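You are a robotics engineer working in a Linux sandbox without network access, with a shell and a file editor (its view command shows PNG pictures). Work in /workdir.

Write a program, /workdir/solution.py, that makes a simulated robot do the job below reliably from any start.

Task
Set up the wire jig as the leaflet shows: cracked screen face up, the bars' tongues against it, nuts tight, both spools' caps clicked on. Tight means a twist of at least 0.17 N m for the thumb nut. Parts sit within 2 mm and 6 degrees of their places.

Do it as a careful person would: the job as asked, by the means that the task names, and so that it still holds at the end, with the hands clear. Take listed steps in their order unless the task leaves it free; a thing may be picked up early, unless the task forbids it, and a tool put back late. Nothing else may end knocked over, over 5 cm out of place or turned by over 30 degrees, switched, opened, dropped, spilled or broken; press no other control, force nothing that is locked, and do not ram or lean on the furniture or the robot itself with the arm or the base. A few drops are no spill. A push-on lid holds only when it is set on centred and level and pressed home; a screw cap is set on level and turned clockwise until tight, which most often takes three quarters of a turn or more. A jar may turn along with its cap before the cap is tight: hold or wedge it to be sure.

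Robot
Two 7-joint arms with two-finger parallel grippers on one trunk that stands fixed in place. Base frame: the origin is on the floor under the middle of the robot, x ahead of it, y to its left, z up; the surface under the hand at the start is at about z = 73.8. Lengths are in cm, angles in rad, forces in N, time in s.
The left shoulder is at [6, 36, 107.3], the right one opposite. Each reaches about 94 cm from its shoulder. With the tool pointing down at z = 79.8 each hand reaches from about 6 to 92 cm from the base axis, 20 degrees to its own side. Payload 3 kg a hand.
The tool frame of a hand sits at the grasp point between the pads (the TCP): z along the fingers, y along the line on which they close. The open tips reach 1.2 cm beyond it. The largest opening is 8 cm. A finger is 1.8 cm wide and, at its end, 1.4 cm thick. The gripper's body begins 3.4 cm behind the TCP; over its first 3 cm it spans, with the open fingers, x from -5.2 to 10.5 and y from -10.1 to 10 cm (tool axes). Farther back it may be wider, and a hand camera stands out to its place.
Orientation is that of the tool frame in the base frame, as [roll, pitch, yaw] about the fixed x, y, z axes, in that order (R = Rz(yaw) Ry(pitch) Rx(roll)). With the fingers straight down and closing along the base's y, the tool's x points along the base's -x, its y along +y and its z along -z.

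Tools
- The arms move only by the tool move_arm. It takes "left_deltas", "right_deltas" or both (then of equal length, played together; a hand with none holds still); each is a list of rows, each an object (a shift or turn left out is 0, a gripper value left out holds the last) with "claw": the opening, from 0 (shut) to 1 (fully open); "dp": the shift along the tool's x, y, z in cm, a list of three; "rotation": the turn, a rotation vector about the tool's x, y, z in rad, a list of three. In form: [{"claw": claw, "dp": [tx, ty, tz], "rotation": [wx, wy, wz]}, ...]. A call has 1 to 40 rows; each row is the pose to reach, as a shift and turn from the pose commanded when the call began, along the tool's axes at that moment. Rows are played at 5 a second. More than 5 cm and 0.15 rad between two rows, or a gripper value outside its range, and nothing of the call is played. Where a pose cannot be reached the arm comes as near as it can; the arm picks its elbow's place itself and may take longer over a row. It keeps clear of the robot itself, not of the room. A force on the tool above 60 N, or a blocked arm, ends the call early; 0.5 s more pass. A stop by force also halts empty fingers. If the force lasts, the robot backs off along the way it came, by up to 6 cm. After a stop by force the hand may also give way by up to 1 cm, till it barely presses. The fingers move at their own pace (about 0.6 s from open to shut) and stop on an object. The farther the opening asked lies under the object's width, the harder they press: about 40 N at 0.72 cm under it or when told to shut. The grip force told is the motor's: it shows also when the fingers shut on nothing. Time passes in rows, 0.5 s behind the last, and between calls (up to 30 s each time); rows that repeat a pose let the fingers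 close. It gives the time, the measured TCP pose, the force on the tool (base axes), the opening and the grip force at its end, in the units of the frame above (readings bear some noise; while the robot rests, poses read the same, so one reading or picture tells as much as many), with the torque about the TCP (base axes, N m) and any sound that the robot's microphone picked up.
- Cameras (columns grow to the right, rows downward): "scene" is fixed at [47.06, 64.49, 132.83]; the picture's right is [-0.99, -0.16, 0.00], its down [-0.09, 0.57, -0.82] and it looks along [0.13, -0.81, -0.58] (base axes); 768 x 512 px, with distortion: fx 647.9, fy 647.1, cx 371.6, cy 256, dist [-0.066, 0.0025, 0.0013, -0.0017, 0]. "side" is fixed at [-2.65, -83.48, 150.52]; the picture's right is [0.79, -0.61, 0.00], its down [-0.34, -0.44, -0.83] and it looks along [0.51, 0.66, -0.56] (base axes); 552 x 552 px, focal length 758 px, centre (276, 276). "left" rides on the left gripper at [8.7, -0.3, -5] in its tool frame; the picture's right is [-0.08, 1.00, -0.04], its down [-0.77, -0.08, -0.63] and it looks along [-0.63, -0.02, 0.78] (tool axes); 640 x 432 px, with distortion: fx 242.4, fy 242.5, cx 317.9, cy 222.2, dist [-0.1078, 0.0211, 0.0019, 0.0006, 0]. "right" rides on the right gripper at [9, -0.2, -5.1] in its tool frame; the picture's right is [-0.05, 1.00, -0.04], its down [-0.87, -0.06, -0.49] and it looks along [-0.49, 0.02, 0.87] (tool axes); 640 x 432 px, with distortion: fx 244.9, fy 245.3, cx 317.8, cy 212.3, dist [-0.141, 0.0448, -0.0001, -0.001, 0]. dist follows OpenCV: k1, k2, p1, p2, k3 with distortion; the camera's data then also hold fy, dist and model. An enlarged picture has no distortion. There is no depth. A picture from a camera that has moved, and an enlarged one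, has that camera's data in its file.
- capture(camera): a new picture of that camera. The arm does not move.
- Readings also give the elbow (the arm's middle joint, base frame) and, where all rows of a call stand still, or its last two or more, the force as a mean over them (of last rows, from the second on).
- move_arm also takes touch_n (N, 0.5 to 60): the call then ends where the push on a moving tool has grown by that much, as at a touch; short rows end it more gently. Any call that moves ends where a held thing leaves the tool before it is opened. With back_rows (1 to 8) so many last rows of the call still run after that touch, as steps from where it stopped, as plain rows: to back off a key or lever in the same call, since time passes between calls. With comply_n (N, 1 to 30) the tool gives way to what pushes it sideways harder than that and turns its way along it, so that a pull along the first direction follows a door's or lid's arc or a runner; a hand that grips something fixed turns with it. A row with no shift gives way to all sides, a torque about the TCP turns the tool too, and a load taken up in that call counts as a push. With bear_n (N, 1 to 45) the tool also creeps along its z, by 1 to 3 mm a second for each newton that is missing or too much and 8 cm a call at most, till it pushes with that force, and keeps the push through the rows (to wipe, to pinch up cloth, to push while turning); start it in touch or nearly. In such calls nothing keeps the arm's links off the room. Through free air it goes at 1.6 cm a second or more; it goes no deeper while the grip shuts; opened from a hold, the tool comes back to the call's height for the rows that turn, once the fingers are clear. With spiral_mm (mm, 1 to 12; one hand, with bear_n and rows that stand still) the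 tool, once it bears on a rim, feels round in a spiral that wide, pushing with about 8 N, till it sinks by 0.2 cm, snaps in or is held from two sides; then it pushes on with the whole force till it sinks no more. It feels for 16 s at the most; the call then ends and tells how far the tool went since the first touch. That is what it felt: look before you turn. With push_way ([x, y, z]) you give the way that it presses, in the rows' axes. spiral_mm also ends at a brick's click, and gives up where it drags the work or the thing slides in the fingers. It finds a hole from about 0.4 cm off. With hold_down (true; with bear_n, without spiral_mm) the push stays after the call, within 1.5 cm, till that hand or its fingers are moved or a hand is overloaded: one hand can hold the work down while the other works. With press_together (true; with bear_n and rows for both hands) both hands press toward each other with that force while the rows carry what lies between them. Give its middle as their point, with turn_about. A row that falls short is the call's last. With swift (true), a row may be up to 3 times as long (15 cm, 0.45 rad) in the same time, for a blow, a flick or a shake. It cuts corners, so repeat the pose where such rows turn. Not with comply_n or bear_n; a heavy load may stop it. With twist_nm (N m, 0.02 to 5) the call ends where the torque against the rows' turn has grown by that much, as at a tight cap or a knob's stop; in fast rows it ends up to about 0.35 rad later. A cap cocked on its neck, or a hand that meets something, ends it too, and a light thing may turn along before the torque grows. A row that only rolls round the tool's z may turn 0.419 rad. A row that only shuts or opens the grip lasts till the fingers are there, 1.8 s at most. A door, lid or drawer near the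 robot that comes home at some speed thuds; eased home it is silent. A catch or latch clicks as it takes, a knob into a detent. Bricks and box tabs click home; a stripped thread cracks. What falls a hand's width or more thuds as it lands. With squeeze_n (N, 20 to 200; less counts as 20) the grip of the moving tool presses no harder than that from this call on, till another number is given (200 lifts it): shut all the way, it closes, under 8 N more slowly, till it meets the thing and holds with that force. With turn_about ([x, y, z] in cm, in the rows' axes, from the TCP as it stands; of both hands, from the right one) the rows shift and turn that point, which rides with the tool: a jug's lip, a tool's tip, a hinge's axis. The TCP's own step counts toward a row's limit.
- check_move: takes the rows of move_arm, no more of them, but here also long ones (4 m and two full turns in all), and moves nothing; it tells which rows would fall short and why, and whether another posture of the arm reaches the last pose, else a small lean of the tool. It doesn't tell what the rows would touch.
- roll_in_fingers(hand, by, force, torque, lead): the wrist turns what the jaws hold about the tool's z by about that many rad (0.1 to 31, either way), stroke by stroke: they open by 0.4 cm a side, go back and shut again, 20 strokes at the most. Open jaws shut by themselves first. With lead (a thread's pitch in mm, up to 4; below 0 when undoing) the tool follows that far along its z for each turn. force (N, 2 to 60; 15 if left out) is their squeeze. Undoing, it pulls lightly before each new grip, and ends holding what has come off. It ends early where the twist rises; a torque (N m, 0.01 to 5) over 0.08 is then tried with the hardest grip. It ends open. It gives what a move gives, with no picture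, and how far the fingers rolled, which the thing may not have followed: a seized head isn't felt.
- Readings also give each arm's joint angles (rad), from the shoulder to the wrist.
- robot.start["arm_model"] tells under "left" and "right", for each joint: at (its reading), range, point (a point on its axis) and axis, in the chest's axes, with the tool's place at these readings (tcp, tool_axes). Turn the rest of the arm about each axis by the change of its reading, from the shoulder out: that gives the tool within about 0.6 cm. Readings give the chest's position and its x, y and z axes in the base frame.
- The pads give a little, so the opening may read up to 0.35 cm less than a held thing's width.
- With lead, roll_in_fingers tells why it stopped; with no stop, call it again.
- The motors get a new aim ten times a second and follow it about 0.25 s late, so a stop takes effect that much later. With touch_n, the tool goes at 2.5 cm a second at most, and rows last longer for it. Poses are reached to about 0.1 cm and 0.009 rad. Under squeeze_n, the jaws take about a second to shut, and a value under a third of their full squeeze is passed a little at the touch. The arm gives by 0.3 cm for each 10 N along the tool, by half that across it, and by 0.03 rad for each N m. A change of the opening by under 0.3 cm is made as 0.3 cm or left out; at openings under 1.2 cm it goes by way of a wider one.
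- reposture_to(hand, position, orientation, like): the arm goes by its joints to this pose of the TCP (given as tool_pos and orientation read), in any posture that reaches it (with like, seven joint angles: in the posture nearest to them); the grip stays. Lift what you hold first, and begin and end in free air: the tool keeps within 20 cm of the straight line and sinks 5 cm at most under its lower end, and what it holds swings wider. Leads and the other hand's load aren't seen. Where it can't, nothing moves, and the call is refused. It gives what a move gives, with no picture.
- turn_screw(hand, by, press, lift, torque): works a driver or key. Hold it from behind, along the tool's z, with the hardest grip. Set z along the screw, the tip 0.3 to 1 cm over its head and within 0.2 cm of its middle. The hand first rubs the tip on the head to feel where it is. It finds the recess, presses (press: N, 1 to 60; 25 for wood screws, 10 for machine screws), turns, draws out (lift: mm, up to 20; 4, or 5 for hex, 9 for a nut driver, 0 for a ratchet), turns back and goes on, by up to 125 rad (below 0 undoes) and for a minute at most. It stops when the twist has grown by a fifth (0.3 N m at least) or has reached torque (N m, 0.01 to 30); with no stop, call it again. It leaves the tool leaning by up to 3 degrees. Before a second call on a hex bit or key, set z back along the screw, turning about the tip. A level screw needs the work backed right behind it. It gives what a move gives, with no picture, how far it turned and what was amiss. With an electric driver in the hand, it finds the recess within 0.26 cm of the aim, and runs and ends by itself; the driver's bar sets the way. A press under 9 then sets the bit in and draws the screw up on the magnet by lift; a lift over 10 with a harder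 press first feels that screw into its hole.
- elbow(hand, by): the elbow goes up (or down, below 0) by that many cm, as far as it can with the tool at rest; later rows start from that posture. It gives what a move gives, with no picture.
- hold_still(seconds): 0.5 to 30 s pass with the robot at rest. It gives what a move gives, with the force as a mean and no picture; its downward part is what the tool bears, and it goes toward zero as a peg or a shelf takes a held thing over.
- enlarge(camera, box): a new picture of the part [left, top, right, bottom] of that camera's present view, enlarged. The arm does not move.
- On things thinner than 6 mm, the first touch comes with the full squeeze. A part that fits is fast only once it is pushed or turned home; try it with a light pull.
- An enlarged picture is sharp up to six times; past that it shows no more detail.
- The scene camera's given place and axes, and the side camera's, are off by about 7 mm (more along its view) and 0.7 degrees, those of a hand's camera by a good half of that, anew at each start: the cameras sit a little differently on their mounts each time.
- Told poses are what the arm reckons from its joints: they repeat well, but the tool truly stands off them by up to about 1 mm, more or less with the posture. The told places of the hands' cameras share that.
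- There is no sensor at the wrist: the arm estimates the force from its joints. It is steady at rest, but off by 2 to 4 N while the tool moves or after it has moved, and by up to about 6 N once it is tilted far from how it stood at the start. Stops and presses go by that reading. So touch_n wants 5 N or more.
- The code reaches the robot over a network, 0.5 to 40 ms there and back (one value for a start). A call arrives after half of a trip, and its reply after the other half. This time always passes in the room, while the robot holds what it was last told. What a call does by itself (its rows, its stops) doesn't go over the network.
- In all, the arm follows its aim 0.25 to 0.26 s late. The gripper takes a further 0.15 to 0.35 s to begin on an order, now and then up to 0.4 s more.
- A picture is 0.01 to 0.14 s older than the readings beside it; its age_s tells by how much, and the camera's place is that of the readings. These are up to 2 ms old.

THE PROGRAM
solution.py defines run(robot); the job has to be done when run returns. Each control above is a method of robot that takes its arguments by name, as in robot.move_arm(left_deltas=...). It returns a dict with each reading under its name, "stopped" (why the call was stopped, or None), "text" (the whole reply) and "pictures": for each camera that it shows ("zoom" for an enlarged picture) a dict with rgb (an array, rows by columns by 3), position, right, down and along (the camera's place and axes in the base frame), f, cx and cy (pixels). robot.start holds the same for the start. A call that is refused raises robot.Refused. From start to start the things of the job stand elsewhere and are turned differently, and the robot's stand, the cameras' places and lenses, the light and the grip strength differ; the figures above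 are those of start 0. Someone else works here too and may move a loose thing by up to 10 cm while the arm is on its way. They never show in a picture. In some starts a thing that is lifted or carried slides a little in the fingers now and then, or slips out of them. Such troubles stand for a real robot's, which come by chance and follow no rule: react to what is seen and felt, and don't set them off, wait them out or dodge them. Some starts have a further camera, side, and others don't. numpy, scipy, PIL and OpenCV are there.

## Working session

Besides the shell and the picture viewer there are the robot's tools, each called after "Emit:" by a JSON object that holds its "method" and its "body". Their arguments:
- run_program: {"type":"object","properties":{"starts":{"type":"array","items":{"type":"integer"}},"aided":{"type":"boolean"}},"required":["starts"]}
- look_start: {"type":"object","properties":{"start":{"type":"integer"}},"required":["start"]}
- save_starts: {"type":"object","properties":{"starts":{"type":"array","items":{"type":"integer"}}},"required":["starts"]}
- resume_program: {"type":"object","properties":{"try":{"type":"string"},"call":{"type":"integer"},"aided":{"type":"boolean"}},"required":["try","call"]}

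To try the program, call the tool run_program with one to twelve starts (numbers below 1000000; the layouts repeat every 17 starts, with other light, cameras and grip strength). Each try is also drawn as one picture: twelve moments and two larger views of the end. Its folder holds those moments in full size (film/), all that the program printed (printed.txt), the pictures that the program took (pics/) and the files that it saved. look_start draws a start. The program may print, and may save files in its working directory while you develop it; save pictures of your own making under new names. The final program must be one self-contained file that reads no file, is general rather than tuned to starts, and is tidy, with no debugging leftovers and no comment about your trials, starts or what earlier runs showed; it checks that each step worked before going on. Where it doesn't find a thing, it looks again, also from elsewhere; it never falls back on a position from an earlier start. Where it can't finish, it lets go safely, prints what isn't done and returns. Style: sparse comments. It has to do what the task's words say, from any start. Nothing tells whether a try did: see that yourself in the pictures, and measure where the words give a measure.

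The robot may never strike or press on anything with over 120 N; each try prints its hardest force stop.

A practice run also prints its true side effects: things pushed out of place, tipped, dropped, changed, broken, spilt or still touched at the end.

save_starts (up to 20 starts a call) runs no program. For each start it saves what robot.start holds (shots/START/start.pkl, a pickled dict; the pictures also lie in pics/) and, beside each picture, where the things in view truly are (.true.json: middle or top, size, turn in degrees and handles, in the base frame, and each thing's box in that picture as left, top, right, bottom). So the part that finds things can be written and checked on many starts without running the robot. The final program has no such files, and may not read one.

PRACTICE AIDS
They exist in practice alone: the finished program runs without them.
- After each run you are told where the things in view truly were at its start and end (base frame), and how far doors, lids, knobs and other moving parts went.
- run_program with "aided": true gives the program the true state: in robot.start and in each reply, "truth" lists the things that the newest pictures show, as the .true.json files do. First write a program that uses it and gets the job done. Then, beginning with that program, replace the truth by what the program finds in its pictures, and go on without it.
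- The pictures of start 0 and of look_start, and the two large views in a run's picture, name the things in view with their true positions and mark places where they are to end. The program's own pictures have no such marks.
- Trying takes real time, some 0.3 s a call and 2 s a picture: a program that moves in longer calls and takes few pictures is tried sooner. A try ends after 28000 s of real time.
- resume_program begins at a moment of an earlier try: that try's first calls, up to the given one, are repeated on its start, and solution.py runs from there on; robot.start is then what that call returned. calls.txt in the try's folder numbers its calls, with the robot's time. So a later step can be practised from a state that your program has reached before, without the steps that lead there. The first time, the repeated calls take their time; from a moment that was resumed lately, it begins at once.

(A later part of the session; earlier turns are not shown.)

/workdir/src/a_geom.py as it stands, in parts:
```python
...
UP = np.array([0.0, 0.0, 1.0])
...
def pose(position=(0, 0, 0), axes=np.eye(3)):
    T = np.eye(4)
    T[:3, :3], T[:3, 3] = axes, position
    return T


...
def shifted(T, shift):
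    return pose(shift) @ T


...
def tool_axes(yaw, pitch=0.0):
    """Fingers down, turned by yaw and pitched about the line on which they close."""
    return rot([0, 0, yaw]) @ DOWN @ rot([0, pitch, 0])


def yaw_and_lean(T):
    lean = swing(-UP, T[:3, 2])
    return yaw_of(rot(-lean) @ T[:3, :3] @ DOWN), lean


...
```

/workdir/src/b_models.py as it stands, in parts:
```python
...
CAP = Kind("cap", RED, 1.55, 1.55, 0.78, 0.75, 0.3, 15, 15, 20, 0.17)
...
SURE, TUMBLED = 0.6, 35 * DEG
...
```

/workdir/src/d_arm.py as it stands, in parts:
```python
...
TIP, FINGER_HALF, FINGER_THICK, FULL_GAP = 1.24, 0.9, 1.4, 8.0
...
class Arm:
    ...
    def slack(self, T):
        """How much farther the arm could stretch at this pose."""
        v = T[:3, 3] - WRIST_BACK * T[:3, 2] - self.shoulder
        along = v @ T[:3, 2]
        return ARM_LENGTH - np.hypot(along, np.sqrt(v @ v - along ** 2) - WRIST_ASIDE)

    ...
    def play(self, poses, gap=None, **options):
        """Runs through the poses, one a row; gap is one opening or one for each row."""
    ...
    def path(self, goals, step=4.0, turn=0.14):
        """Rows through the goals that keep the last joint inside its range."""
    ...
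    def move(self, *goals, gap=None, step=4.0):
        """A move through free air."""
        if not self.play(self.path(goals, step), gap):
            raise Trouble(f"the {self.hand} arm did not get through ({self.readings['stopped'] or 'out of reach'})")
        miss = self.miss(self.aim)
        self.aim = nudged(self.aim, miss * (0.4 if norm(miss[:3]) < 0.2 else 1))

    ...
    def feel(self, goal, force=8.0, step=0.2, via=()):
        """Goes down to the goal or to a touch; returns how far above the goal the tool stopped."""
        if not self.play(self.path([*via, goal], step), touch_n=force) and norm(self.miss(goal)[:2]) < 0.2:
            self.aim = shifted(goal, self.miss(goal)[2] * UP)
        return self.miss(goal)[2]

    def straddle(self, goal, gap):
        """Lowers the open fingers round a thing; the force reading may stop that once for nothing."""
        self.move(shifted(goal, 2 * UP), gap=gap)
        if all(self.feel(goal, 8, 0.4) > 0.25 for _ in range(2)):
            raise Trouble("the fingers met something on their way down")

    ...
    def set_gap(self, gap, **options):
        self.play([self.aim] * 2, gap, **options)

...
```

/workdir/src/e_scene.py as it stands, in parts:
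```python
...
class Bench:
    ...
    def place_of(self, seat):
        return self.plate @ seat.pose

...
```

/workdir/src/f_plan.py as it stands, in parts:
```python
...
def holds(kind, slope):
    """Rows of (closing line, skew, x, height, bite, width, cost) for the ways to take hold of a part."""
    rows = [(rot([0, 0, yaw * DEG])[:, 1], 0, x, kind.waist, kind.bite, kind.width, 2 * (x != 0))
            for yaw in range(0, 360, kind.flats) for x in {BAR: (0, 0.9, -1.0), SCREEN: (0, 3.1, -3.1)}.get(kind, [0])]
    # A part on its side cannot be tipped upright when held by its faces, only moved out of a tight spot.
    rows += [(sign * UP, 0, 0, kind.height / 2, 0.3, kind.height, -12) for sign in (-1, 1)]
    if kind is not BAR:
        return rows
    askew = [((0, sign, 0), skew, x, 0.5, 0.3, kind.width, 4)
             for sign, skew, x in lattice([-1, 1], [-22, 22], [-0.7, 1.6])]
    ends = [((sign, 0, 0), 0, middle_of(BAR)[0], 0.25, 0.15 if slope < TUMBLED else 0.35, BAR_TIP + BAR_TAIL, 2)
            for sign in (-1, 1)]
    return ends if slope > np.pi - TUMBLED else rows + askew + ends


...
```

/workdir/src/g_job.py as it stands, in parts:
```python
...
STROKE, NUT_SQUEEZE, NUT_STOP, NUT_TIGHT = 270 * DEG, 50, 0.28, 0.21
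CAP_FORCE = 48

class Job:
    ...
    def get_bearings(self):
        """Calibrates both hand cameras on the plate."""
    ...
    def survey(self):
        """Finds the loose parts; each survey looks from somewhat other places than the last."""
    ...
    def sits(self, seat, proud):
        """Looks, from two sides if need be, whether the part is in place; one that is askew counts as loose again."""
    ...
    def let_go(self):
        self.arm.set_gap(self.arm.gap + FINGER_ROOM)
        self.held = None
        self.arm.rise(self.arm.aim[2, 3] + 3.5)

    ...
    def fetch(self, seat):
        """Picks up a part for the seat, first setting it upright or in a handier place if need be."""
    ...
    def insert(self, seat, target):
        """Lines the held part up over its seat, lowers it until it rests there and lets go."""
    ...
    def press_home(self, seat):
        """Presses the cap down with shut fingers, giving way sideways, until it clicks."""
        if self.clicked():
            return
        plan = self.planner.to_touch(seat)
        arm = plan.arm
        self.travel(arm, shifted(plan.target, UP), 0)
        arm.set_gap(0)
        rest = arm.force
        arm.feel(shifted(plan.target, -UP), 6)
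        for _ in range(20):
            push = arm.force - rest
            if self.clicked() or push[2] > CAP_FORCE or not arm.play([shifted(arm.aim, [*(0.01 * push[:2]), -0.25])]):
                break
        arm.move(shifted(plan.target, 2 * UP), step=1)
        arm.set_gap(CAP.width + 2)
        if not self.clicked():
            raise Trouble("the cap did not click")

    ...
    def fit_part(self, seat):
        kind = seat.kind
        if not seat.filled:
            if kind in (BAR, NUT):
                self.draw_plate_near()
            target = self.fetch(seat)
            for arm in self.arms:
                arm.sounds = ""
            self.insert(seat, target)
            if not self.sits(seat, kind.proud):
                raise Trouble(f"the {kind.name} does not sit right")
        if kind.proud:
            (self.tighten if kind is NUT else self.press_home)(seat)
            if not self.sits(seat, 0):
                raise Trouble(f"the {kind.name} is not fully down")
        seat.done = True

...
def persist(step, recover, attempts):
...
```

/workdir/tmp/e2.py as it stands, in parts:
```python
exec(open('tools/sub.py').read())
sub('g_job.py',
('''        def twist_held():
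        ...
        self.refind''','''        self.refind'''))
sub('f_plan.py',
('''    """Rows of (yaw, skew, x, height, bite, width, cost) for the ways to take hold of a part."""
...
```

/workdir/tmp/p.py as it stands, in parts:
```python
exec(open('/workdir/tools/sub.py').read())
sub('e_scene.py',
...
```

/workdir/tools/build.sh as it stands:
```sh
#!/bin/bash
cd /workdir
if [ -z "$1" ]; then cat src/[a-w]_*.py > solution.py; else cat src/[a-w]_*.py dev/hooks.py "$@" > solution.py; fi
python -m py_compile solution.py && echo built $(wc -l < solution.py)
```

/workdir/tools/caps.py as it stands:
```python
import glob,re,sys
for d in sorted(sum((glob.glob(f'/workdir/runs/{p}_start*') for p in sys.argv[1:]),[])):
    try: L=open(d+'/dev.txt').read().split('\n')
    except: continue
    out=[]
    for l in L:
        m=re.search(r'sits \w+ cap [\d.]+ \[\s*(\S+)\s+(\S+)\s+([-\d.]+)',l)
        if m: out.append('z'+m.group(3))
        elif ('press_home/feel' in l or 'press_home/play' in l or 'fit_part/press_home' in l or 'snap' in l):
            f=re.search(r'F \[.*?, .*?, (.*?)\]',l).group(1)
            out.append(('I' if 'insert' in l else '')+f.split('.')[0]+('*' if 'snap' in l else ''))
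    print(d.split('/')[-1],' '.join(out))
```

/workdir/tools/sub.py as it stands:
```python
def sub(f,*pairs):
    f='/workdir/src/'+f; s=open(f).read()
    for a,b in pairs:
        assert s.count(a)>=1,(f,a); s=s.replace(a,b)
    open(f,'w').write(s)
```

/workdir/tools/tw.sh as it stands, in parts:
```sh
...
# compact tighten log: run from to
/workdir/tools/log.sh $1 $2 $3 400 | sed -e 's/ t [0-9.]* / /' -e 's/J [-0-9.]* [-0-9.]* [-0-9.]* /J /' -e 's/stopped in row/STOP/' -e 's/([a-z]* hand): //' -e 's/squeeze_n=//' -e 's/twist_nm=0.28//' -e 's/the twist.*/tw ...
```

Emit:
{"method": "run_program", "body": {"starts": [3406,1701,14,1716], "aided": true}}

```text
start 3406: the program ran to its end; ended at 207 s after 134 calls; force stops 0; side effects: none; picture: runs/033_start3406/film.png
truly, at the start (base frame, cm): cracked screen middle [62.3, 10.7, 75.8], turned 158.0 degrees; clamp bar middle [83.9, 30.7, 75.5], turned 167.0 degrees; clamp bar middle [77.1, 27.4, 75.5], turned 33.0 degrees; clamp bar middle [72.0, 28.9, 75.5], turned -70.0 degrees; clamp bar middle [65.0, 30.1, 75.5], turned 172.0 degrees; wire spool middle [69.6, -6.7, 75.6], turned -113.0 degrees; wire spool middle [67.4, -14.8, 75.6], turned -62.0 degrees; thumb nut middle [80.7, -4.1, 75.7], turned -156.0 degrees; thumb nut middle [83.4, -10.3, 75.7], turned 49.0 degrees; thumb nut middle [74.2, -5.8, 75.7], turned -75.0 degrees; thumb nut middle [73.9, -16.1, 75.7], turned -5.0 degrees; spindle cap middle [65.2, -2.1, 75.8], turned 20.0 degrees; spindle cap middle [58.3, -15.9, 75.8], turned -118.0 degrees; spray cap middle [79.4, -40.4, 75.8], turned 63.0 degrees; spray can middle [73.1, 53.3, 86.2], turned -138.0 degrees; spray bottle middle [92.2, -38.6, 79.3], turned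 -111.0 degrees
truly, at the end (base frame, cm): cracked screen middle [62.4, 10.7, 75.8], turned 158.0 degrees; clamp bar middle [83.9, 30.7, 75.5], turned 167.0 degrees; clamp bar middle [77.1, 27.4, 75.5], turned 33.0 degrees; clamp bar middle [72.1, 28.9, 75.5], turned -70.0 degrees; clamp bar middle [65.0, 30.1, 75.5], turned 172.0 degrees; wire spool middle [69.6, -6.7, 75.6], turned -113.0 degrees; wire spool middle [67.5, -14.8, 75.6], turned -62.0 degrees; thumb nut middle [80.7, -4.1, 75.7], turned -156.0 degrees; thumb nut middle [83.5, -10.3, 75.7], turned 49.0 degrees; thumb nut middle [74.2, -5.8, 75.7], turned -75.0 degrees; thumb nut middle [73.9, -16.1, 75.7], turned -5.0 degrees; spindle cap middle [83.6, 10.2, 78.7], turned 35.0 degrees; spindle cap middle [71.5, 10.2, 78.7], turned -73.0 degrees; jig board middle [71.5, 10.2, 75.0], turned -90.0 degrees; wire jig plate middle [77.6, 10.2, 77.0], turned -90.0 degrees; wire jig leaflet middle [106.5, 14.4, 87.3], turned -102.0 degrees

start 1701: the program ran to its end; ended at 169 s after 101 calls; force stops 0; side effects: none; picture: runs/033_start1701/film.png
truly, at the start (base frame, cm): cracked screen middle [60.7, 2.0, 76.1], turned 2.0 degrees; clamp bar middle [86.7, 13.0, 75.7], turned -51.0 degrees; clamp bar middle [78.7, 20.5, 75.7], turned 171.0 degrees; clamp bar middle [72.8, 18.2, 75.7], turned 98.0 degrees; clamp bar middle [70.5, 24.9, 75.7], turned -99.0 degrees; wire spool middle [63.1, -14.4, 75.9], turned 167.0 degrees; wire spool middle [58.3, -20.4, 75.9], turned 27.0 degrees; thumb nut middle [81.0, -16.8, 75.9], turned 80.0 degrees; thumb nut middle [79.7, -21.7, 75.9], turned 16.0 degrees; thumb nut middle [72.9, -15.7, 75.9], turned 32.0 degrees; thumb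 nut middle [71.7, -24.1, 75.9], turned 68.0 degrees; spindle cap middle [60.0, -6.6, 76.0], turned -154.0 degrees; spindle cap middle [58.5, -16.0, 76.0], turned 35.0 degrees; spray bottle middle [61.6, 45.5, 79.8], turned -174.0 degrees; jig board middle [70.0, 0.9, 75.3], turned -99.0 degrees; wire jig plate middle [76.0, 0.0, 77.2], turned -99.0 degrees
truly, at the end (base frame, cm): cracked screen middle [60.7, 2.0, 76.1], turned 2.0 degrees; clamp bar middle [86.7, 13.0, 75.7], turned -51.0 degrees; clamp bar middle [78.7, 20.6, 75.7], turned 171.0 degrees; clamp bar middle [72.8, 18.2, 75.7], turned 98.0 degrees; clamp bar middle [70.5, 24.9, 75.7], turned -99.0 degrees; wire spool middle [63.1, -14.4, 75.9], turned 167.0 degrees; wire spool middle [58.3, -20.4, 75.9], turned 27.0 degrees; thumb nut middle [81.0, -16.7, 75.9], turned 80.0 degrees; thumb nut middle [79.7, -21.7, 75.9], turned 16.0 degrees; thumb nut middle [72.9, -15.7, 75.9], turned 32.0 degrees; thumb nut middle [71.8, -24.1, 75.9], turned 68.0 degrees; spindle cap middle [82.0, -1.0, 79.0], turned 167.0 degrees; spindle cap middle [58.9, -8.6, 76.0], turned 36.0 degrees; jig board middle [70.0, 0.9, 75.3], turned -99.0 degrees; wire jig plate middle [76.0, 0.0, 77.2], turned -99.0 degrees; spray cap middle [70.4, -50.1, 76.1], turned 53.0 degrees
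Traceback (most recent call last):
  File "solution.py", line 1653, in g
    try: f(robot)
         ~^^^^^^^
  File "solution.py", line 1684, in run
    target=j.fetch(seat)
  File "solution.py", line 1395, in fetch
    raise Trouble(f"the {seat.kind.name} is no longer where it lay")
<run_path>.Trouble: the cap is no longer where it lay

start 14: the program ran to its end; ended at 233 s after 145 calls; force stops 0; side effects: none; picture: runs/033_start14/film.png
truly, at the start (base frame, cm): cracked screen middle [63.9, -1.5, 74.9], turned 0.0 degrees; clamp bar middle [90.3, 19.8, 74.4], turned -147.0 degrees; clamp bar middle [75.3, 18.8, 74.5], turned -54.0 degrees; clamp bar middle [72.5, 14.3, 74.5], turned -178.0 degrees; clamp bar middle [67.7, 21.2, 74.5], turned 80.0 degrees; wire spool middle [71.4, -17.0, 74.7], turned 75.0 degrees; wire spool middle [67.9, -24.7, 74.7], turned -161.0 degrees; thumb nut middle [85.7, -16.6, 74.7], turned -4.0 degrees; thumb nut middle [84.0, -20.8, 74.7], turned 24.0 degrees; thumb nut middle [78.2, -16.5, 74.7], turned 117.0 degrees; thumb nut middle [76.7, -23.3, 74.7], turned -133.0 degrees; spindle cap middle [59.7, -11.6, 74.8], turned -43.0 degrees; spindle cap middle [60.6, -23.0, 74.8], turned 94.0 degrees; solvent bottle middle [63.4, -46.0, 80.6], turned 143.0 degrees; jig board middle [73.6, -1.3, 74.1], turned -90.0 degrees; wire jig plate middle [79.7, -1.4, 76.0], turned -90.0 degrees
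truly, at the end (base frame, cm): cracked screen middle [63.9, -1.5, 74.9], turned 0.0 degrees; clamp bar middle [90.3, 19.8, 74.4], turned -147.0 degrees; clamp bar middle [75.4, 18.8, 74.5], turned -54.0 degrees; clamp bar middle [72.5, 14.3, 74.5], turned -178.0 degrees; clamp bar middle [67.7, 21.2, 74.5], turned 80.0 degrees; wire spool middle [71.4, -17.0, 74.7], turned 75.0 degrees; wire spool middle [67.9, -24.7, 74.7], turned -161.0 degrees; thumb nut middle [85.7, -16.6, 74.7], turned -4.0 degrees; thumb nut middle [84.0, -20.7, 74.7], turned 24.0 degrees; thumb nut middle [78.2, -16.5, 74.7], turned 117.0 degrees; thumb nut middle [76.7, -23.3, 74.7], turned -133.0 degrees; spindle cap middle [85.8, -1.4, 77.8], turned 32.0 degrees; spindle cap middle [73.7, -1.3, 77.8], turned 124.0 degrees; jig board middle [73.7, -1.3, 74.1], turned -90.0 degrees; wire jig plate middle [79.7, -1.4, 76.0], turned -90.0 degrees; spray bottle middle [98.3, -24.4, 78.6], turned -28.0 degrees

start 1716: the program ran to its end; ended at 221 s after 140 calls; force stops 0; side effects: none; picture: runs/033_start1716/film.png
truly, at the start (base frame, cm): cracked screen middle [51.6, 1.3, 75.5], turned 0.0 degrees; clamp bar middle [72.9, 22.6, 75.2], turned -81.0 degrees; clamp bar middle [65.8, 21.9, 75.2], turned 167.0 degrees; clamp bar middle [63.6, 17.8, 75.2], turned -77.0 degrees; clamp bar middle [55.3, 15.3, 75.2], turned 96.0 degrees; wire spool middle [52.2, -17.6, 75.3], turned 15.0 degrees; wire spool middle [53.0, -23.6, 75.3], turned 72.0 degrees; thumb nut middle [73.8, -17.9, 75.4], turned 84.0 degrees; thumb nut middle [73.7, -28.2, 75.4], turned 21.0 degrees; thumb nut middle [63.5, -17.9, 75.4], turned -16.0 degrees; thumb nut middle [62.8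, -21.7, 75.4], turned -100.0 degrees; spindle cap middle [53.1, -7.3, 75.5], turned 141.0 degrees; spindle cap middle [44.9, -21.6, 75.5], turned 90.0 degrees; cotton bud pot middle [46.0, -39.8, 78.9], turned 45.0 degrees; wire jig plate middle [66.6, 1.3, 76.7], turned -92.0 degrees; jig board middle [60.6, 1.5, 74.8], turned -92.0 degrees
truly, at the end (base frame, cm): cracked screen middle [51.6, 1.3, 75.5], turned 0.0 degrees; clamp bar middle [72.9, 22.6, 75.2], turned -81.0 degrees; clamp bar middle [65.8, 21.9, 75.2], turned 167.0 degrees; clamp bar middle [63.6, 17.8, 75.2], turned -77.0 degrees; clamp bar middle [55.3, 15.3, 75.2], turned 96.0 degrees; wire spool middle [52.2, -17.6, 75.3], turned 15.0 degrees; wire spool middle [53.0, -23.6, 75.3], turned 72.0 degrees; thumb nut middle [73.8, -17.9, 75.4], turned 84.0 degrees; thumb nut middle [73.7, -28.2, 75.4], turned 21.0 degrees; thumb nut middle [63.6, -17.9, 75.4], turned -16.0 degrees; thumb nut middle [62.8, -21.7, 75.4], turned -100.0 degrees; spindle cap middle [72.7, 1.0, 78.5], turned 139.0 degrees; spindle cap middle [60.7, 1.5, 78.5], turned 101.0 degrees; jig board middle [60.6, 1.5, 74.8], turned -92.0 degrees; wire jig plate middle [66.6, 1.3, 76.7], turned -92.0 degrees; wire jig leaflet middle [92.9, -4.7, 87.5], turned -83.0 degrees
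```

```bash
cd /workdir; python tools/caps.py 033
```

```text
033_start14 z0.173 0 8* z0.088 z0.061 z0.173 1 8* z0.045 z0.034
033_start1701 I2* z0.047 z0.046 z0.021
033_start1716 z0.156 1* z0.161 z0.153 z0.129 -0* z0.172 z0.161
033_start3406 z0.151 1 6* z0.022 z0.022 -0* z0.021 z0.024 z0.032
```

```bash
cd /workdir && grep -v "fit \[" runs/033_start1716/dev.txt | sed -n '/sits far cap/,$p' | head -22 | cut -c1-170; python - <<'E'
exec(open('/workdir/tools/sub.py').read())
sub('g_job.py',
 ("        arm.feel(shifted(plan.target, -UP), 6)\n","        arm.play(arm.path([shifted(plan.target, -1.3 * UP)], 0.7))\n"),
 ("""            if not self.sits(seat, 0):
""","""            if not self.sits(seat, CAP_PLAY * (kind is CAP)):
"""),
 ("CAP_FORCE = 48","CAP_FORCE, CAP_PLAY = 48, 0.07"))
E
cat > dev/r5.py <<'E'
@dev
def run(robot):
    j=Job(robot); j.get_bearings(); j.survey(); b=j.bench
    for seat in [s for s in b.seats if s.kind is CAP]:
        target=persist(lambda: j.fetch(seat), j.survey, 3)
        for a in j.arms: a.sounds=''
        j.insert(seat,target); j.sits(seat,0.17)
        j.press_home(seat); j.sits(seat,0); arm=j.arm
        g=pose(b.place_of(seat)[:3,3]+(0.6+TIP)*UP, tool_axes(yaw_and_lean(arm.aim)[0]))
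        if arm.slack(g)<0.5: continue
        arm.straddle(g,2.5); arm.set_gap(0,squeeze_n=20)
        for k in range(6): arm.play([shifted(arm.aim,0.15*UP)]*2)
        arm.move(g,step=0.3); j.let_go(); j.sits(seat,0)
E
tools/build.sh dev/r5.py
```

```text
[79]    sits far cap 0.93 [-0.013  0.025  0.156] [-0.3  0.2  0. ]
[80] travel/move L3 t 142.3 [72.64, 0.99, 82.03] F [0.4, 0.8, -0.1] T 0.05 g 0.0 0.1 J 0.3 1.0 0.2 -0.7 
[81] press_home/set_gap L2 t 143.2 [72.65, 0.99, 82.06] F [0.2, 1.2, -0.5] T 0.05 g 0.0 0.1 J 0.3 1.0 0.2 -0.7 
[82] press_home/feel L10 touch_n=6 t 145.7 [72.66, 1.06, 80.57] F [1.1, -1.5, 1.1] T 0.42 g 0.0 0.3 J 0.3 1.0 0.2 -0.7 stopped in row 10 (left hand): touch heard: snap he
[83] press_home/move L3 t 146.9 [72.62, 1.07, 82.99] F [2.1, 0.2, 0.5] T -0.05 g 0.0 0.1 J 0.3 1.0 0.2 -0.7 
[84] press_home/set_gap L2 t 148.2 [72.62, 1.06, 83.0] F [1.8, -0.2, 0.5] T -0.04 g 3.6 0.0 J 0.3 1.0 0.2 -0.7 
[86]    sits far cap 0.92 [-0.013  0.027  0.161] [-0.2  0.2  0. ]
[87] travel/move L3 t 152.9 [72.65, 1.07, 82.0] F [1.5, -0.5, 0.7] T 0.27 g 0.0 0.2 J 0.3 1.0 0.2 -0.7 
[88] g/set_gap L2 t 153.8 [72.65, 1.08, 82.02] F [1.5, -0.7, 0.5] T 0.26 g 0.0 0.0 J 0.3 1.0 0.2 -0.7 
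[89] g/feel L10 touch_n=6 t 156.5 [72.68, 1.06, 80.56] F [1.3, 1.6, -0.3] T 0.18 g 0.0 0.0 J 0.3 1.0 0.2 -0.7 stopped in row 10 (left hand): touch
[90] g L1 t 157.2 [72.69, 1.06, 80.55] F [-1.0, 2.8, 5.3] T 0.18 g 0.0 0.0 J 0.3 1.0 0.2 -0.7 
[91] g L1 t 158.0 [72.7, 1.06, 80.55] F [-2.5, 3.5, 8.5] T 0.19 g 0.0 0.2 J 0.3 1.0 0.2 -0.7 
[92] g L1 t 158.7 [72.71, 1.05, 80.55] F [-3.9, 4.4, 12.0] T 0.19 g 0.0 0.4 J 0.3 1.0 0.2 -0.7 
[93] g L1 t 159.4 [72.72, 1.05, 80.54] F [-4.2, 5.9, 16.4] T 0.17 g 0.0 0.2 J 0.3 1.0 0.2 -0.7 
[94] g L1 t 160.2 [72.73, 1.05, 80.54] F [-5.6, 6.6, 20.1] T 0.16 g 0.0 0.6 J 0.3 1.0 0.2 -0.7 
[95] g L1 t 160.9 [72.75, 1.06, 80.53] F [-8.4, 8.5, 25.5] T 0.16 g 0.0 0.2 J 0.3 1.0 0.2 -0.7 
[96] g/move L5 t 162.5 [72.65, 1.05, 83.0] F [0.4, -1.0, -0.2] T 0.1 g 0.0 0.1 J 0.3 1.0 0.2 -0.7 
[97] g/set_gap L2 t 163.8 [72.65, 1.04, 83.0] F [0.1, -1.0, -0.2] T 0.12 g 3.5 0.0 J 0.3 1.0 0.2 -0.7 
[99]    sits far cap 0.91 [-0.008  0.029  0.153] [-0.3  0.2  0. ]
[100] rise/move L5 t 167.6 [72.64, 1.05, 102.06] F [-1.0, -0.8, 0.1] T 0.14 g 3.5 0.0 J 0.3 0.7 0.3 -0.7 
[101] park/move L15 t 171.2 [40.09, 48.07, 107.97] F [0.3, 1.5, 0.2] T -0.03 g 3.5 0.1 J -0.2 -0.6 -0.1 -0.3 
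[102] travel/move R14 t 175.1 [44.94, -21.54, 79.77] F [-0.1, 1.4, 0.2] T -0.04 g 4.49 0.1 J 0.2 0.3 0.1 -0.6 
built 1692
```

Emit:
{"method": "run_program", "body": {"starts": [1716,16,3406], "aided": true}}

```text
start 1716: the program ran to its end; ended at 216 s after 140 calls; force stops 0; side effects: none; picture: runs/034_start1716/film.png
truly, at the start (base frame, cm): cracked screen middle [51.6, 1.3, 75.5], turned 0.0 degrees; clamp bar middle [72.9, 22.6, 75.2], turned -81.0 degrees; clamp bar middle [65.8, 21.9, 75.2], turned 167.0 degrees; clamp bar middle [63.6, 17.8, 75.2], turned -77.0 degrees; clamp bar middle [55.3, 15.3, 75.2], turned 96.0 degrees; wire spool middle [52.2, -17.6, 75.3], turned 15.0 degrees; wire spool middle [53.0, -23.6, 75.3], turned 72.0 degrees; thumb nut middle [73.8, -17.9, 75.4], turned 84.0 degrees; thumb nut middle [73.7, -28.2, 75.4], turned 21.0 degrees; thumb nut middle [63.5, -17.9, 75.4], turned -16.0 degrees; thumb nut middle [62.8, -21.7, 75.4], turned -100.0 degrees; spindle cap middle [53.1, -7.3, 75.5], turned 141.0 degrees; spindle cap middle [44.9, -21.6, 75.5], turned 90.0 degrees; cotton bud pot middle [46.0, -39.8, 78.9], turned 45.0 degrees; wire jig plate middle [66.6, 1.3, 76.7], turned -92.0 degrees; jig board middle [60.6, 1.5, 74.8], turned -92.0 degrees
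truly, at the end (base frame, cm): cracked screen middle [51.6, 1.3, 75.5], turned 0.0 degrees; clamp bar middle [72.9, 22.6, 75.2], turned -81.0 degrees; clamp bar middle [65.8, 21.9, 75.2], turned 167.0 degrees; clamp bar middle [63.6, 17.8, 75.2], turned -77.0 degrees; clamp bar middle [55.3, 15.3, 75.2], turned 96.0 degrees; wire spool middle [52.2, -17.6, 75.3], turned 15.0 degrees; wire spool middle [53.0, -23.6, 75.3], turned 72.0 degrees; thumb nut middle [73.8, -17.9, 75.4], turned 84.0 degrees; thumb nut middle [73.7, -28.2, 75.4], turned 21.0 degrees; thumb nut middle [63.5, -17.9, 75.4], turned -16.0 degrees; thumb nut middle [62.8, -21.7, 75.4], turned -100.0 degrees; spindle cap middle [72.6, 1.1, 78.4], turned 137.0 degrees; spindle cap middle [60.6, 1.5, 78.4], turned 120.0 degrees; jig board middle [60.6, 1.5, 74.8], turned -92.0 degrees; wire jig plate middle [66.6, 1.3, 76.7], turned -92.0 degrees; cotton bud pot middle [46.0, -39.8, 78.9], turned 45.0 degrees

start 16: the program ran to its end; ended at 222 s after 142 calls; force stops 0; side effects: none; picture: runs/034_start16/film.png
truly, at the start (base frame, cm): cracked screen middle [51.6, 1.3, 75.5], turned 0.0 degrees; clamp bar middle [72.9, 22.6, 75.2], turned -81.0 degrees; clamp bar middle [65.8, 21.9, 75.2], turned 167.0 degrees; clamp bar middle [63.6, 17.8, 75.2], turned -77.0 degrees; clamp bar middle [55.3, 15.3, 75.2], turned 96.0 degrees; wire spool middle [52.2, -17.6, 75.3], turned 15.0 degrees; wire spool middle [53.0, -23.6, 75.3], turned 72.0 degrees; thumb nut middle [73.8, -17.9, 75.4], turned 84.0 degrees; thumb nut middle [73.7, -28.2, 75.4], turned 21.0 degrees; thumb nut middle [63.5, -17.9, 75.4], turned -16.0 degrees; thumb nut middle [62.8, -21.8, 75.4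], turned -100.0 degrees; spindle cap middle [53.1, -7.3, 75.5], turned 141.0 degrees; spindle cap middle [44.9, -21.6, 75.5], turned 90.0 degrees; cotton bud pot middle [46.0, -39.8, 78.9], turned 45.0 degrees; wire jig plate middle [66.6, 1.2, 76.7], turned -92.0 degrees; jig board middle [60.6, 1.5, 74.8], turned -92.0 degrees
truly, at the end (base frame, cm): cracked screen middle [51.6, 1.3, 75.5], turned 0.0 degrees; clamp bar middle [72.9, 22.6, 75.2], turned -81.0 degrees; clamp bar middle [65.8, 21.9, 75.2], turned 167.0 degrees; clamp bar middle [63.6, 17.8, 75.2], turned -77.0 degrees; clamp bar middle [55.3, 15.3, 75.2], turned 96.0 degrees; wire spool middle [52.2, -17.6, 75.3], turned 15.0 degrees; wire spool middle [53.0, -23.6, 75.3], turned 72.0 degrees; thumb nut middle [73.8, -17.9, 75.4], turned 84.0 degrees; thumb nut middle [73.7, -28.2, 75.4], turned 21.0 degrees; thumb nut middle [63.5, -17.9, 75.4], turned -16.0 degrees; thumb nut middle [62.8, -21.8, 75.4], turned -100.0 degrees; spindle cap middle [72.5, 1.0, 78.4], turned 142.0 degrees; spindle cap middle [60.5, 1.4, 78.4], turned 104.0 degrees; jig board middle [60.6, 1.5, 74.8], turned -92.0 degrees; wire jig plate middle [66.5, 1.2, 76.7], turned -92.0 degrees; wire jig leaflet middle [92.9, -4.7, 87.5], turned -83.0 degrees

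start 3406: the program ran to its end; ended at 199 s after 126 calls; force stops 0; side effects: none; picture: runs/034_start3406/film.png
truly, at the start (base frame, cm): cracked screen middle [62.3, 10.7, 75.8], turned 158.0 degrees; clamp bar middle [83.9, 30.7, 75.5], turned 167.0 degrees; clamp bar middle [77.1, 27.4, 75.5], turned 33.0 degrees; clamp bar middle [72.0, 28.9, 75.5], turned -70.0 degrees; clamp bar middle [65.0, 30.1, 75.5], turned 172.0 degrees; wire spool middle [69.6, -6.7, 75.6], turned -113.0 degrees; wire spool middle [67.4, -14.8, 75.6], turned -62.0 degrees; thumb nut middle [80.7, -4.1, 75.7], turned -156.0 degrees; thumb nut middle [83.4, -10.3, 75.7], turned 49.0 degrees; thumb nut middle [74.2, -5.8, 75.7], turned -75.0 degrees; thumb nut middle [73.9, -16.1, 75.7], turned -5.0 degrees; spindle cap middle [65.2, -2.1, 75.8], turned 20.0 degrees; spindle cap middle [58.3, -15.9, 75.8], turned -118.0 degrees; spray cap middle [79.4, -40.4, 75.8], turned 63.0 degrees; spray can middle [73.1, 53.3, 86.2], turned -138.0 degrees; spray bottle middle [92.2, -38.6, 79.3], turned -111.0 degrees
truly, at the end (base frame, cm): cracked screen middle [62.3, 10.7, 75.8], turned 158.0 degrees; clamp bar middle [83.9, 30.7, 75.5], turned 167.0 degrees; clamp bar middle [77.1, 27.4, 75.5], turned 33.0 degrees; clamp bar middle [72.1, 28.9, 75.5], turned -70.0 degrees; clamp bar middle [65.0, 30.1, 75.5], turned 172.0 degrees; wire spool middle [69.6, -6.7, 75.6], turned -113.0 degrees; wire spool middle [67.4, -14.8, 75.6], turned -62.0 degrees; thumb nut middle [80.7, -4.1, 75.7], turned -156.0 degrees; thumb nut middle [83.4, -10.3, 75.7], turned 49.0 degrees; thumb nut middle [74.2, -5.8, 75.7], turned -75.0 degrees; thumb nut middle [73.9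, -16.1, 75.7], turned -5.0 degrees; spindle cap middle [83.8, 10.2, 78.7], turned 49.0 degrees; spindle cap middle [71.7, 10.4, 78.7], turned -90.0 degrees; jig board middle [71.5, 10.2, 75.0], turned -90.0 degrees; wire jig plate middle [77.8, 10.3, 77.0], turned -91.0 degrees; wire jig leaflet middle [106.5, 14.4, 87.3], turned -102.0 degrees
```

```bash
cd /workdir; for s in 1716 16 3406; do echo == $s; grep  "sits\|press_home\|g/\|snap" runs/034_start$s/dev.txt | grep -v "set_gap\|/move" | sed -n '/sits far cap/,$p' | sed 's/ J [-0-9. ]*/ /; s/ t [0-9.]*//' | cut -c1-140; done
```

```text
== 1716
[79]    sits far cap 0.91 [-0.005  0.01   0.148] [-0.2  0.1  0. ]
[82] g/press_home L4 [72.68, 1.05, 80.44] F [-5.7, 0.9, 10.2] T 0.2 g 0.0 0.0 heard: snap heard
[86]    sits far cap 0.92 [-0.014 -0.006  0.028] [-0.1  0.1  0. ]
[100]    sits far cap 0.92 [-0.014 -0.007  0.028] [-0.2  0.1  0. ]
[119]    sits near cap 0.92 [ 0.007 -0.009  0.174] [-0.1  0.2  0. ]
[122] g/press_home L4 [60.63, 1.46, 80.41] F [-3.7, 4.1, 14.5] T 0.36 g 0.0 0.2 heard: snap heard
[126]    sits near cap 0.91 [-0.015 -0.01   0.04 ] [-0.1  0.1  0. ]
[140]    sits near cap 0.92 [-0.019 -0.012  0.049] [-0.1  0.   0. ]
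== 16
[81]    sits far cap 0.94 [-0.02   0.025  0.12 ] [-0.4 -0.2 -0. ]
[84] g/press_home R4 [72.6, 0.92, 80.29] F [-2.7, -3.4, 8.6] T 0.17 g 0.0 2.1 heard: snap heard
[88]    sits far cap 0.92 [-0.011 -0.008  0.003] [-0.3 -0.3  0. ]
[102]    sits far cap 0.95 [-0.011 -0.01   0.002] [-0.3 -0.2  0. ]
[121]    sits near cap 0.89 [0.001 0.03  0.174] [-0.3 -0.1 -0. ]
[124] g/press_home R4 [60.55, 1.39, 80.31] F [-4.0, -5.2, 11.7] T -0.1 g 0.0 0.2 heard: snap heard
[128]    sits near cap 0.86 [ 0.013 -0.     0.051] [-0.1 -0.1  0. ]
[142]    sits near cap 0.89 [ 0.017 -0.001  0.054] [-0.1 -0.1  0. ]
== 3406
[79]    sits far cap 0.96 [-0.015  0.028  0.153] [-0.5  0.1  0. ]
[82] g/press_home L4 [83.8, 9.88, 81.02] F [-5.6, 2.1, 12.0] T 0.15 g 0.0 0.0 heard: snap heard
[86]    sits far cap 0.93 [-0.001  0.009  0.022] [-0.4  0.1  0. ]
[105]    sits near cap 0.88 [ 0.006 -0.034  0.145] [-0.1  0.1 -0. ]
[108] g/press_home L4 [71.76, 10.3, 80.81] F [-4.9, 2.9, 12.1] T 0.03 g 0.0 0.1 heard: snap heard
[112]    sits near cap 0.87 [-0.004 -0.008  0.029] [-0.1  0.  -0. ]
[126]    sits near cap 0.89 [-0.003 -0.011  0.03 ] [-0.2  0.1 -0. ]
```

```bash
cd /workdir && for s in 1716 16 3406; do echo == $s; grep  "\] g [LR]" runs/034_start$s/dev.txt | sed 's/.*F \[[^,]*,[^,]*, \([^]]*\)\].*/\1/' | tr '\n' ' '; echo; done; grep -v "fit \[" runs/034_start3406/dev.txt | sed -n '/sits far cap/,$p' | head -8 | cut -c1-170; grep "fit \['plate" runs/034_start3406/dev.txt | awk '$4>0.7' | tail -9 | cut -c1-120
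```

```text
== 1716
-1.6 -6.7 -9.4 -10.5 -11.0 -11.6 -1.6 -7.2 -9.6 -10.0 -9.8 -10.6 
== 16
-2.3 -5.4 -6.2 -6.4 -7.6 -7.5 -2.5 -5.5 -6.6 -7.2 -7.4 -7.3 
== 3406
-2.2 -5.0 -7.4 -8.2 -9.3 -9.1 
[79]    sits far cap 0.96 [-0.015  0.028  0.153] [-0.5  0.1  0. ]
[80] travel/move L3 t 142.8 [83.73, 9.87, 82.5] F [-0.6, 0.3, 1.2] T 0.16 g 0.0 0.0 J 0.2 1.1 0.2 -0.5 
[81] press_home/set_gap L2 t 143.7 [83.75, 9.87, 82.53] F [-0.5, 0.3, 1.1] T 0.16 g 0.0 0.0 J 0.2 1.1 0.2 -0.5 
[82] g/press_home L4 t 145.1 [83.8, 9.88, 81.02] F [-5.6, 2.1, 12.0] T 0.15 g 0.0 0.0 J 0.2 1.1 0.2 -0.5  heard: snap heard
[83] press_home/move L4 t 146.4 [83.75, 9.87, 83.54] F [0.0, 0.8, -0.7] T 0.01 g 0.0 0.1 J 0.2 1.1 0.2 -0.5 
[84] press_home/set_gap L2 t 147.9 [83.75, 9.88, 83.56] F [0.1, 0.6, -0.3] T 0.01 g 3.6 0.1 J 0.2 1.1 0.2 -0.5 
[86]    sits far cap 0.93 [-0.001  0.009  0.022] [-0.4  0.1  0. ]
[87] travel/move L12 t 153.3 [58.25, -16.07, 80.24] F [0.4, -0.2, -0.3] T 0.03 g 4.6 0.1 J 0.6 1.0 0.3 -0.6 
[69]    fit ['plate'] 0.94 [77.512 10.095 76.452] d [ 0.003 -0.044  0.012] r [-0.  0.  0.]
[72]    fit ['plate'] 0.94 [77.536 10.092 76.451] d [ 0.025 -0.002  0.011] r [-0.1  0.   0.1]
[79]    fit ['plate'] 0.95 [77.517 10.097 76.452] d [-0.019  0.005  0.012] r [-0.  0. -0.]
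[86]    fit ['plate'] 0.96 [77.529 10.108 76.448] d [0.012 0.012 0.008] r [-0.  0.  0.]
[95]    fit ['plate'] 0.90 [77.575 10.097 76.416] d [ 0.046 -0.012 -0.024] r [ 0.  0. -0.]
[98]    fit ['plate'] 0.87 [77.568 10.113 76.442] d [-0.007  0.016  0.002] r [0. 0. 0.]
[105]    fit ['plate'] 0.88 [77.816 10.221 76.42 ] d [ 0.247  0.108 -0.02 ] r [ 0.   0.  -0.6]
[112]    fit ['plate'] 0.86 [77.818 10.238 76.435] d [ 0.003  0.017 -0.005] r [ 0.  0. -0.]
[126]    fit ['plate'] 0.84 [77.766 10.24  76.417] d [-0.052  0.002 -0.023] r [ 0.  0. -0.]
```

```bash
cd /workdir && grep -B8 -A1 "PRINT Trouble" runs/031_start3401/dev.txt | grep -v "fit \[" | cut -c1-200; grep SURVEY runs/031_start3401/dev.txt | cut -c1-420; grep "PLAN" runs/031_start3401/dev.txt | cut -c1-150
```

```text
[297] rise/move L5 t 529.9 [79.63, 8.6, 102.1] F [0.5, -0.1, -1.0] T -0.26 g 2.98 0.1 J 0.2 1.0 0.3 -1.5 
[298] park/move L15 t 533.7 [39.96, 47.96, 107.89] F [-0.6, 0.2, -0.9] T -0.04 g 2.98 0.0 J -0.3 -0.6 -0.0 -0.3 
[299] travel/move R19 t 538.9 [81.01, -16.9, 80.62] F [-1.5, -2.0, 2.3] T 0.05 g 5.33 0.0 J 0.1 1.0 0.1 -1.1 
[301]    part nut 0.98 [ 81.049 -16.796  75.231] d [ 0.023 -0.021  0.022] r [ 0.  -0.1 -0.9] slope 0 1.8
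[301] PLAN nut 2.3 right pitch -16 slopes 0 0 w 2.4 at [ 81.049 -16.796  75.231] to [75.194  9.165 77.533]
[302] straddle/move R1 t 543.6 [80.99, -17.02, 79.02] F [-1.6, 0.0, 0.3] T 0.06 g 3.3 0.0 J 0.1 1.0 0.1 -1.1 
[303] <genexpr>/feel R5 touch_n=8 t 545.0 [80.97, -16.98, 78.18] F [-0.3, 0.8, -0.2] T -0.03 g 3.3 0.0 J 0.1 1.0 0.1 -1.1 stopped in row 4 (right hand): touch
[304] <genexpr>/feel R3 touch_n=8 t 546.1 [80.95, -16.97, 77.33] F [-1.7, 0.3, 2.1] T 0.02 g 3.3 0.1 J 0.1 1.0 0.1 -1.1 
[304] PRINT Trouble: the fingers met something on their way down
[306] let_go/set_gap R2 t 549.5 [80.98, -16.98, 77.3] F [-0.7, -0.2, 0.3] T 0.19 g 4.19 0.1 J 0.1 1.0 0.1 -1.1 
--
[356] park/move L14 t 617.7 [40.24, 47.99, 108.13] F [-1.8, 0.3, -2.6] T -0.13 g 7.98 0.0 J -0.2 -0.6 -0.1 -0.3 
[357] travel/move R19 t 622.7 [79.75, -21.96, 80.48] F [-1.9, 0.0, 0.8] T -0.01 g 5.3 0.0 J 0.3 0.9 -0.2 -1.2 
[359]    part nut 0.96 [ 79.736 -21.791  75.227] d [-0.053 -0.042  0.021] r [ 0.  -0.1  3.3] slope 0 1.8
[359] PLAN nut 2.4 right pitch -16 slopes 0 0 w 2.4 at [ 79.736 -21.791  75.227] to [74.044  9.306 77.523]
[360] straddle/move R1 t 627.3 [79.66, -22.06, 79.01] F [-1.6, -2.1, 1.3] T 0.09 g 3.3 0.0 J 0.3 0.9 -0.2 -1.3 
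[361] <genexpr>/feel R5 touch_n=8 t 628.8 [79.63, -21.97, 77.0] F [-0.1, 0.3, 1.6] T 0.09 g 3.3 0.1 J 0.3 1.0 -0.2 -1.3 
[362] pick/set_gap R2 squeeze_n=30 t 630.3 [79.64, -21.96, 77.01] F [-0.9, -0.9, 1.0] T 0.13 g 2.37 28.4 J 0.3 1.0 -0.2 -1.3 
[363] travel/move R11 t 631.9 [78.15, -13.77, 82.47] F [-0.4, -0.8, 1.1] T 0.06 g 0.66 0.1 J 0.5 0.9 -0.3 -1.0 stopped in row 5 (right hand): the held thing left the tool
[363] PRINT Trouble: the right arm did not get through (stopped in row 5 (right hand): the held thing left the tool; the commanded pose is now the measured one)
[365] let_go/set_gap R2 t 634.8 [78.14, -13.77, 82.45] F [-0.2, -1.0, 1.3] T 0.01 g 0.99 0.1 J 0.5 0.9 -0.3 -1.0 
[60] SURVEY 1.0103 13 bar[78.1, 20.6, 75.2]0.95 bar[87.1, 12.6, 75.2]0.93 bar[72.8, 18.7, 75.2]0.85 bar[70.4, 24.3, 75.2]0.75 cap[58.5, -16.1, 75.2]0.74 cap[60.1, -6.6, 75.2]0.74 nut[71.8, -24.2, 75.2]0.89 nut[72.9, -15.7, 75.2]0.88 nut[81.0, -16.8, 75.2]0.88 nut[79.7, -21.7, 75.2]0.86 screen[60.8, 2.0, 75.9]1.00 spool[63.2, -14.4, 75.2]0.88 spool[58.3, -20.4, 75.2]0.76
[325] SURVEY 1.0103 7 cap[60.1, -6.6, 75.2]0.85 cap[58.5, -16.1, 75.2]0.84 nut[79.8, -21.7, 75.2]0.89 nut[81.1, -16.8, 75.2]0.86 nut[71.9, -24.2, 75.2]0.75 spool[63.2, -14.5, 75.2]0.88 spool[58.3, -20.5, 75.2]0.75
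[384] SURVEY 1.0103 7 cap[60.1, -6.7, 75.2]0.81 cap[58.6, -16.1, 75.2]0.60 nut[71.9, -24.2, 75.2]0.86 nut[79.5, -20.9, 75.2]0.86 nut[81.1, -16.8, 75.2]0.79 spool[63.2, -14.5, 75.2]0.86 spool[58.4, -20.5, 75.2]0.85
[65] PLAN screen 1.7 right pitch -8 slopes 0 0 w 5.7 at [60.768  2.038 75.939] to [75.991 -0.063 76.974]
[87] PLAN bar 3.1 left pitch -8 slopes 0 0 w 1.4 at [72.746 18.721 75.196] to [79.59   8.528 76.596]
[107] PLAN bar 1.5 left pitch 0 slopes 0 0 w 1.4 at [78.2   20.618 75.177] to [75.178  9.185 76.617]
[127] PLAN bar 2.2 left pitch 0 slopes 0 0 w 1.4 at [70.426 24.282 75.194] to [59.668 12.676 75.206]
[139] PLAN bar 1.3 right pitch 0 slopes 0 0 w 1.4 at [59.604 12.734 75.191] to [76.812 -9.314 76.623]
[161] PLAN bar 8.6 left pitch -16 slopes 0 0 w 1.4 at [87.103 12.528 75.203] to [72.403 -8.646 76.607]
[181] PLAN nut 3.9 left pitch 24 slopes 0 0 w 2.4 at [ 72.9   -15.661  75.215] to [79.626  8.5   77.553]
[301] PLAN nut 2.3 right pitch -16 slopes 0 0 w 2.4 at [ 81.049 -16.796  75.231] to [75.194  9.165 77.533]
[359] PLAN nut 2.4 right pitch -16 slopes 0 0 w 2.4 at [ 79.736 -21.791  75.227] to [74.044  9.306 77.523]
[410] PLAN nut 2.3 right pitch -16 slopes 0 0 w 2.4 at [ 79.421 -20.899  75.244] to [74.093  9.327 77.535]
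[536] PLAN nut 0.1 right pitch 0 slopes 0 0 w 2.4 at [ 71.882 -24.227  75.243] to [75.583 -9.205 77.545]
[613] PLAN nut 0.3 right pitch 0 slopes 0 0 w 2.4 at [ 81.126 -16.842  75.248] to [71.186 -8.559 77.569]
[692] PLAN spool 3.7 right pitch 16 slopes 0 0 w 4.1 at [ 63.279 -14.464  75.237] to [80.882 -0.964 76.847]
[713] PLAN spool 1.2 left pitch 0 slopes 0 0 w 4.1 at [ 58.415 -20.409  75.232] to [68.87   0.907 76.878]
[734] PLAN cap 2.3 right pitch -16 slopes 0 0 w 1.6 at [60.185 -6.633 75.23 ] to [80.897 -1.044 78.18 ]
[775] PLAN cap 0.3 left pitch 0 slopes 0 0 w 1.6 at [ 58.638 -16.093  75.229] to [68.966  0.882 78.205]
```

```bash
cd /workdir && python - <<'E'
exec(open('/workdir/tools/sub.py').read())
sub('f_plan.py',
 ("""    # A part on its side cannot""","""    rows += [(*row[:4], kind.bite - 0.3, kind.width, 2) for row in rows if kind.proud and slope < TUMBLED]
    # A part on its side cannot"""))
E
cat tmp/t6.py | head -30; cat tools/lib.py | head -40
```

```text
exec(open('tools/lib.py').read())
def show(p):
    if p.cost==np.inf: return 'none'
    return f"{p.cost:.1f} {p.arm.hand} w{p.grip.width:.1f} pitch {np.arctan2(p.grip.pose[2,0],-p.grip.pose[2,2])/DEG:.0f} lean {180-slope_of(p.part.pose@p.grip.pose)/DEG:.0f}->{180-slope_of(p.target@p.grip.pose)/DEG:.0f} slope {slope_of(p.target)/DEG:.0f} slack {p.arm.slack(p.part.pose@p.grip.pose):.1f}"
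def both(j,part,seat,tag):
    t=time.time(); a=j.planner.to_seat(part,seat); t1=time.time(); b=j.planner.by_way_of_mat(part,seat)
    print(tag,'| direct',show(a),f'{t1-t:.1f}s','| detour',show(b),f'{time.time()-t1:.1f}s')
j=load_job('022_start14',181); b=j.bench
both(j,b.loose_ones(BAR)[0],b.to_do()[0],'far bar')
j=load_job('020_start0',54); b=j.bench
for kind,i in ((SCREEN,0),(BAR,1),(NUT,5),(SPOOL,9),(CAP,11)):
    part=b.loose_ones(kind)[0]; T=part.pose
    for ang in ((0,0),(90,0),(180,0),(0,90))[:1 if kind is SCREEN else 4 if kind is BAR else 2 if kind is SPOOL else 3]:
        R=T[:3,:3]@rot([ang[0]*DEG,-ang[1]*DEG,0]); part.pose=pose([*T[:2,3],T[2,3]-(b.hull(kind)@R[2]).min()],R)
        both(j,part,b.seats[i],f'{kind.name} {ang}')
    part.pose=T
for run,n in (('020_start0',441),('020_start1',267),('022_start6',155),('022_start6',277),('022_start12',249)):
    j=load_job(run,n-1); s=shot_of(j.shots[n]); p=j.bench.measure_held(s,j.held); d=inv(s.tool)@p.pose
    print(run,n,round(p.score,2),(d-j.held.pose)[:3,3],rotvec(d@inv(j.held.pose))/DEG)
j=load_job('029_start16',385); b=j.bench; part=b.loose_ones(BAR,0)[0]; q=b.examine(shot_of(j.shots[386]),part,4); part.pose,part.score=q.pose,q.score
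both(j,part,b.to_do()[0],'side bar')
j=load_job('029_start16',103); b=j.bench
for part in b.loose_ones(BAR): both(j,part,b.to_do()[0],str(part.middle))
import glob,pickle,sys,time,re
for f in sorted(glob.glob('/workdir/src/[a-w]_*.py')): exec(compile(open(f).read(),f,'exec'))
def shot_of(l):
    s=Shot.__new__(Shot); s.__dict__.update(l['shot']); s.rgb=s.rgb.astype('f4'); s.fingers=finger_solids(l['gap']); return s
def tile(ims,name,cols=2,w=640):
    ims=[cv2.resize(i,(w,w*435//640),interpolation=cv2.INTER_AREA) for i in ims]
    while len(ims)%cols: ims.append(ims[0]*0)
    cv2.imwrite(name,np.vstack([np.hstack(ims[i:i+cols]) for i in range(0,len(ims),cols)]))
def bgr(s): return np.ascontiguousarray(s.rgb[...,::-1].astype('u1'))
def overlay(im,s,solids,T,col=(0,255,0),blockers=()):
    e=Edges(solids,T,s,.05,blockers)
    for q in s.pixels(apply(T,e.points)): cv2.circle(im,tuple(np.round(q*16).astype(int)),6,col,-1,cv2.LINE_AA,4)
_C={}
def load_job(run,n,start=None):
    run=glob.glob(f'/workdir/runs/*{run}')[0]
    if run not in _C:
        _C.clear(); _C[run]=(pickle.load(open(run+'/state.pkl','rb')),{l['n']:l for l in pickle.load(open(run+'/log.pkl','rb'))[0]})
    st,shots=_C[run]; s=st[max(k for k in st if k<=n)]
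    r=type('R',(),dict(start=pickle.load(open('/workdir/shots/0/start.pkl','rb'))))(); j=Job(r); K={k.name:k for k in KINDS}
    b=j.bench=Bench(s['plate'],s['scale']); b.mat=s['mat']; b.level=b.mat[2,3]+PLATE_THICK*b.scale; j.planner=Planner(b,j.arms)
    for seat,f in zip(b.seats,s['seats']): seat.filled,seat.done=f
    b.loose=[Part(K[k],*p) for k,*p in s['loose']]; j.held=s['held'] and Part(K[s['held'][0]],s['held'][1])
    for a,d in zip(j.arms,s['arms']): a.__dict__.update(d)
    j.shots=shots
    return j
np.set_printoptions(suppress=True,linewidth=200,precision=3)
def detail(b,s,kind,T,blockers=(),z=2,txt=''):
    im=bgr(s); e=Edges(b.solids[kind.name],T,s,.06,blockers); ok=np.abs(e.misses(inv(s.camera)@T))<e.reach/2
    c=s.pixels(Part(kind,T).middle[None])[0]; im=cv2.resize(im,None,fx=z,fy=z)
    for u,w,o in zip(s.pixels(apply(T,e.points)),e.weight,ok): cv2.circle(im,tuple(np.round(((u+.5)*z-.5)*16).astype(int)),16,(0,255,0) if o and w>.5 else (0,0,255) if w>.5 else (255,0,255),-1,cv2.LINE_AA,4)
    im=cv2.getRectSubPix(im,(560,380),tuple(map(float,c*z))); cv2.putText(im,txt,(5,22),0,.8,(0,0,255),2); return im
```

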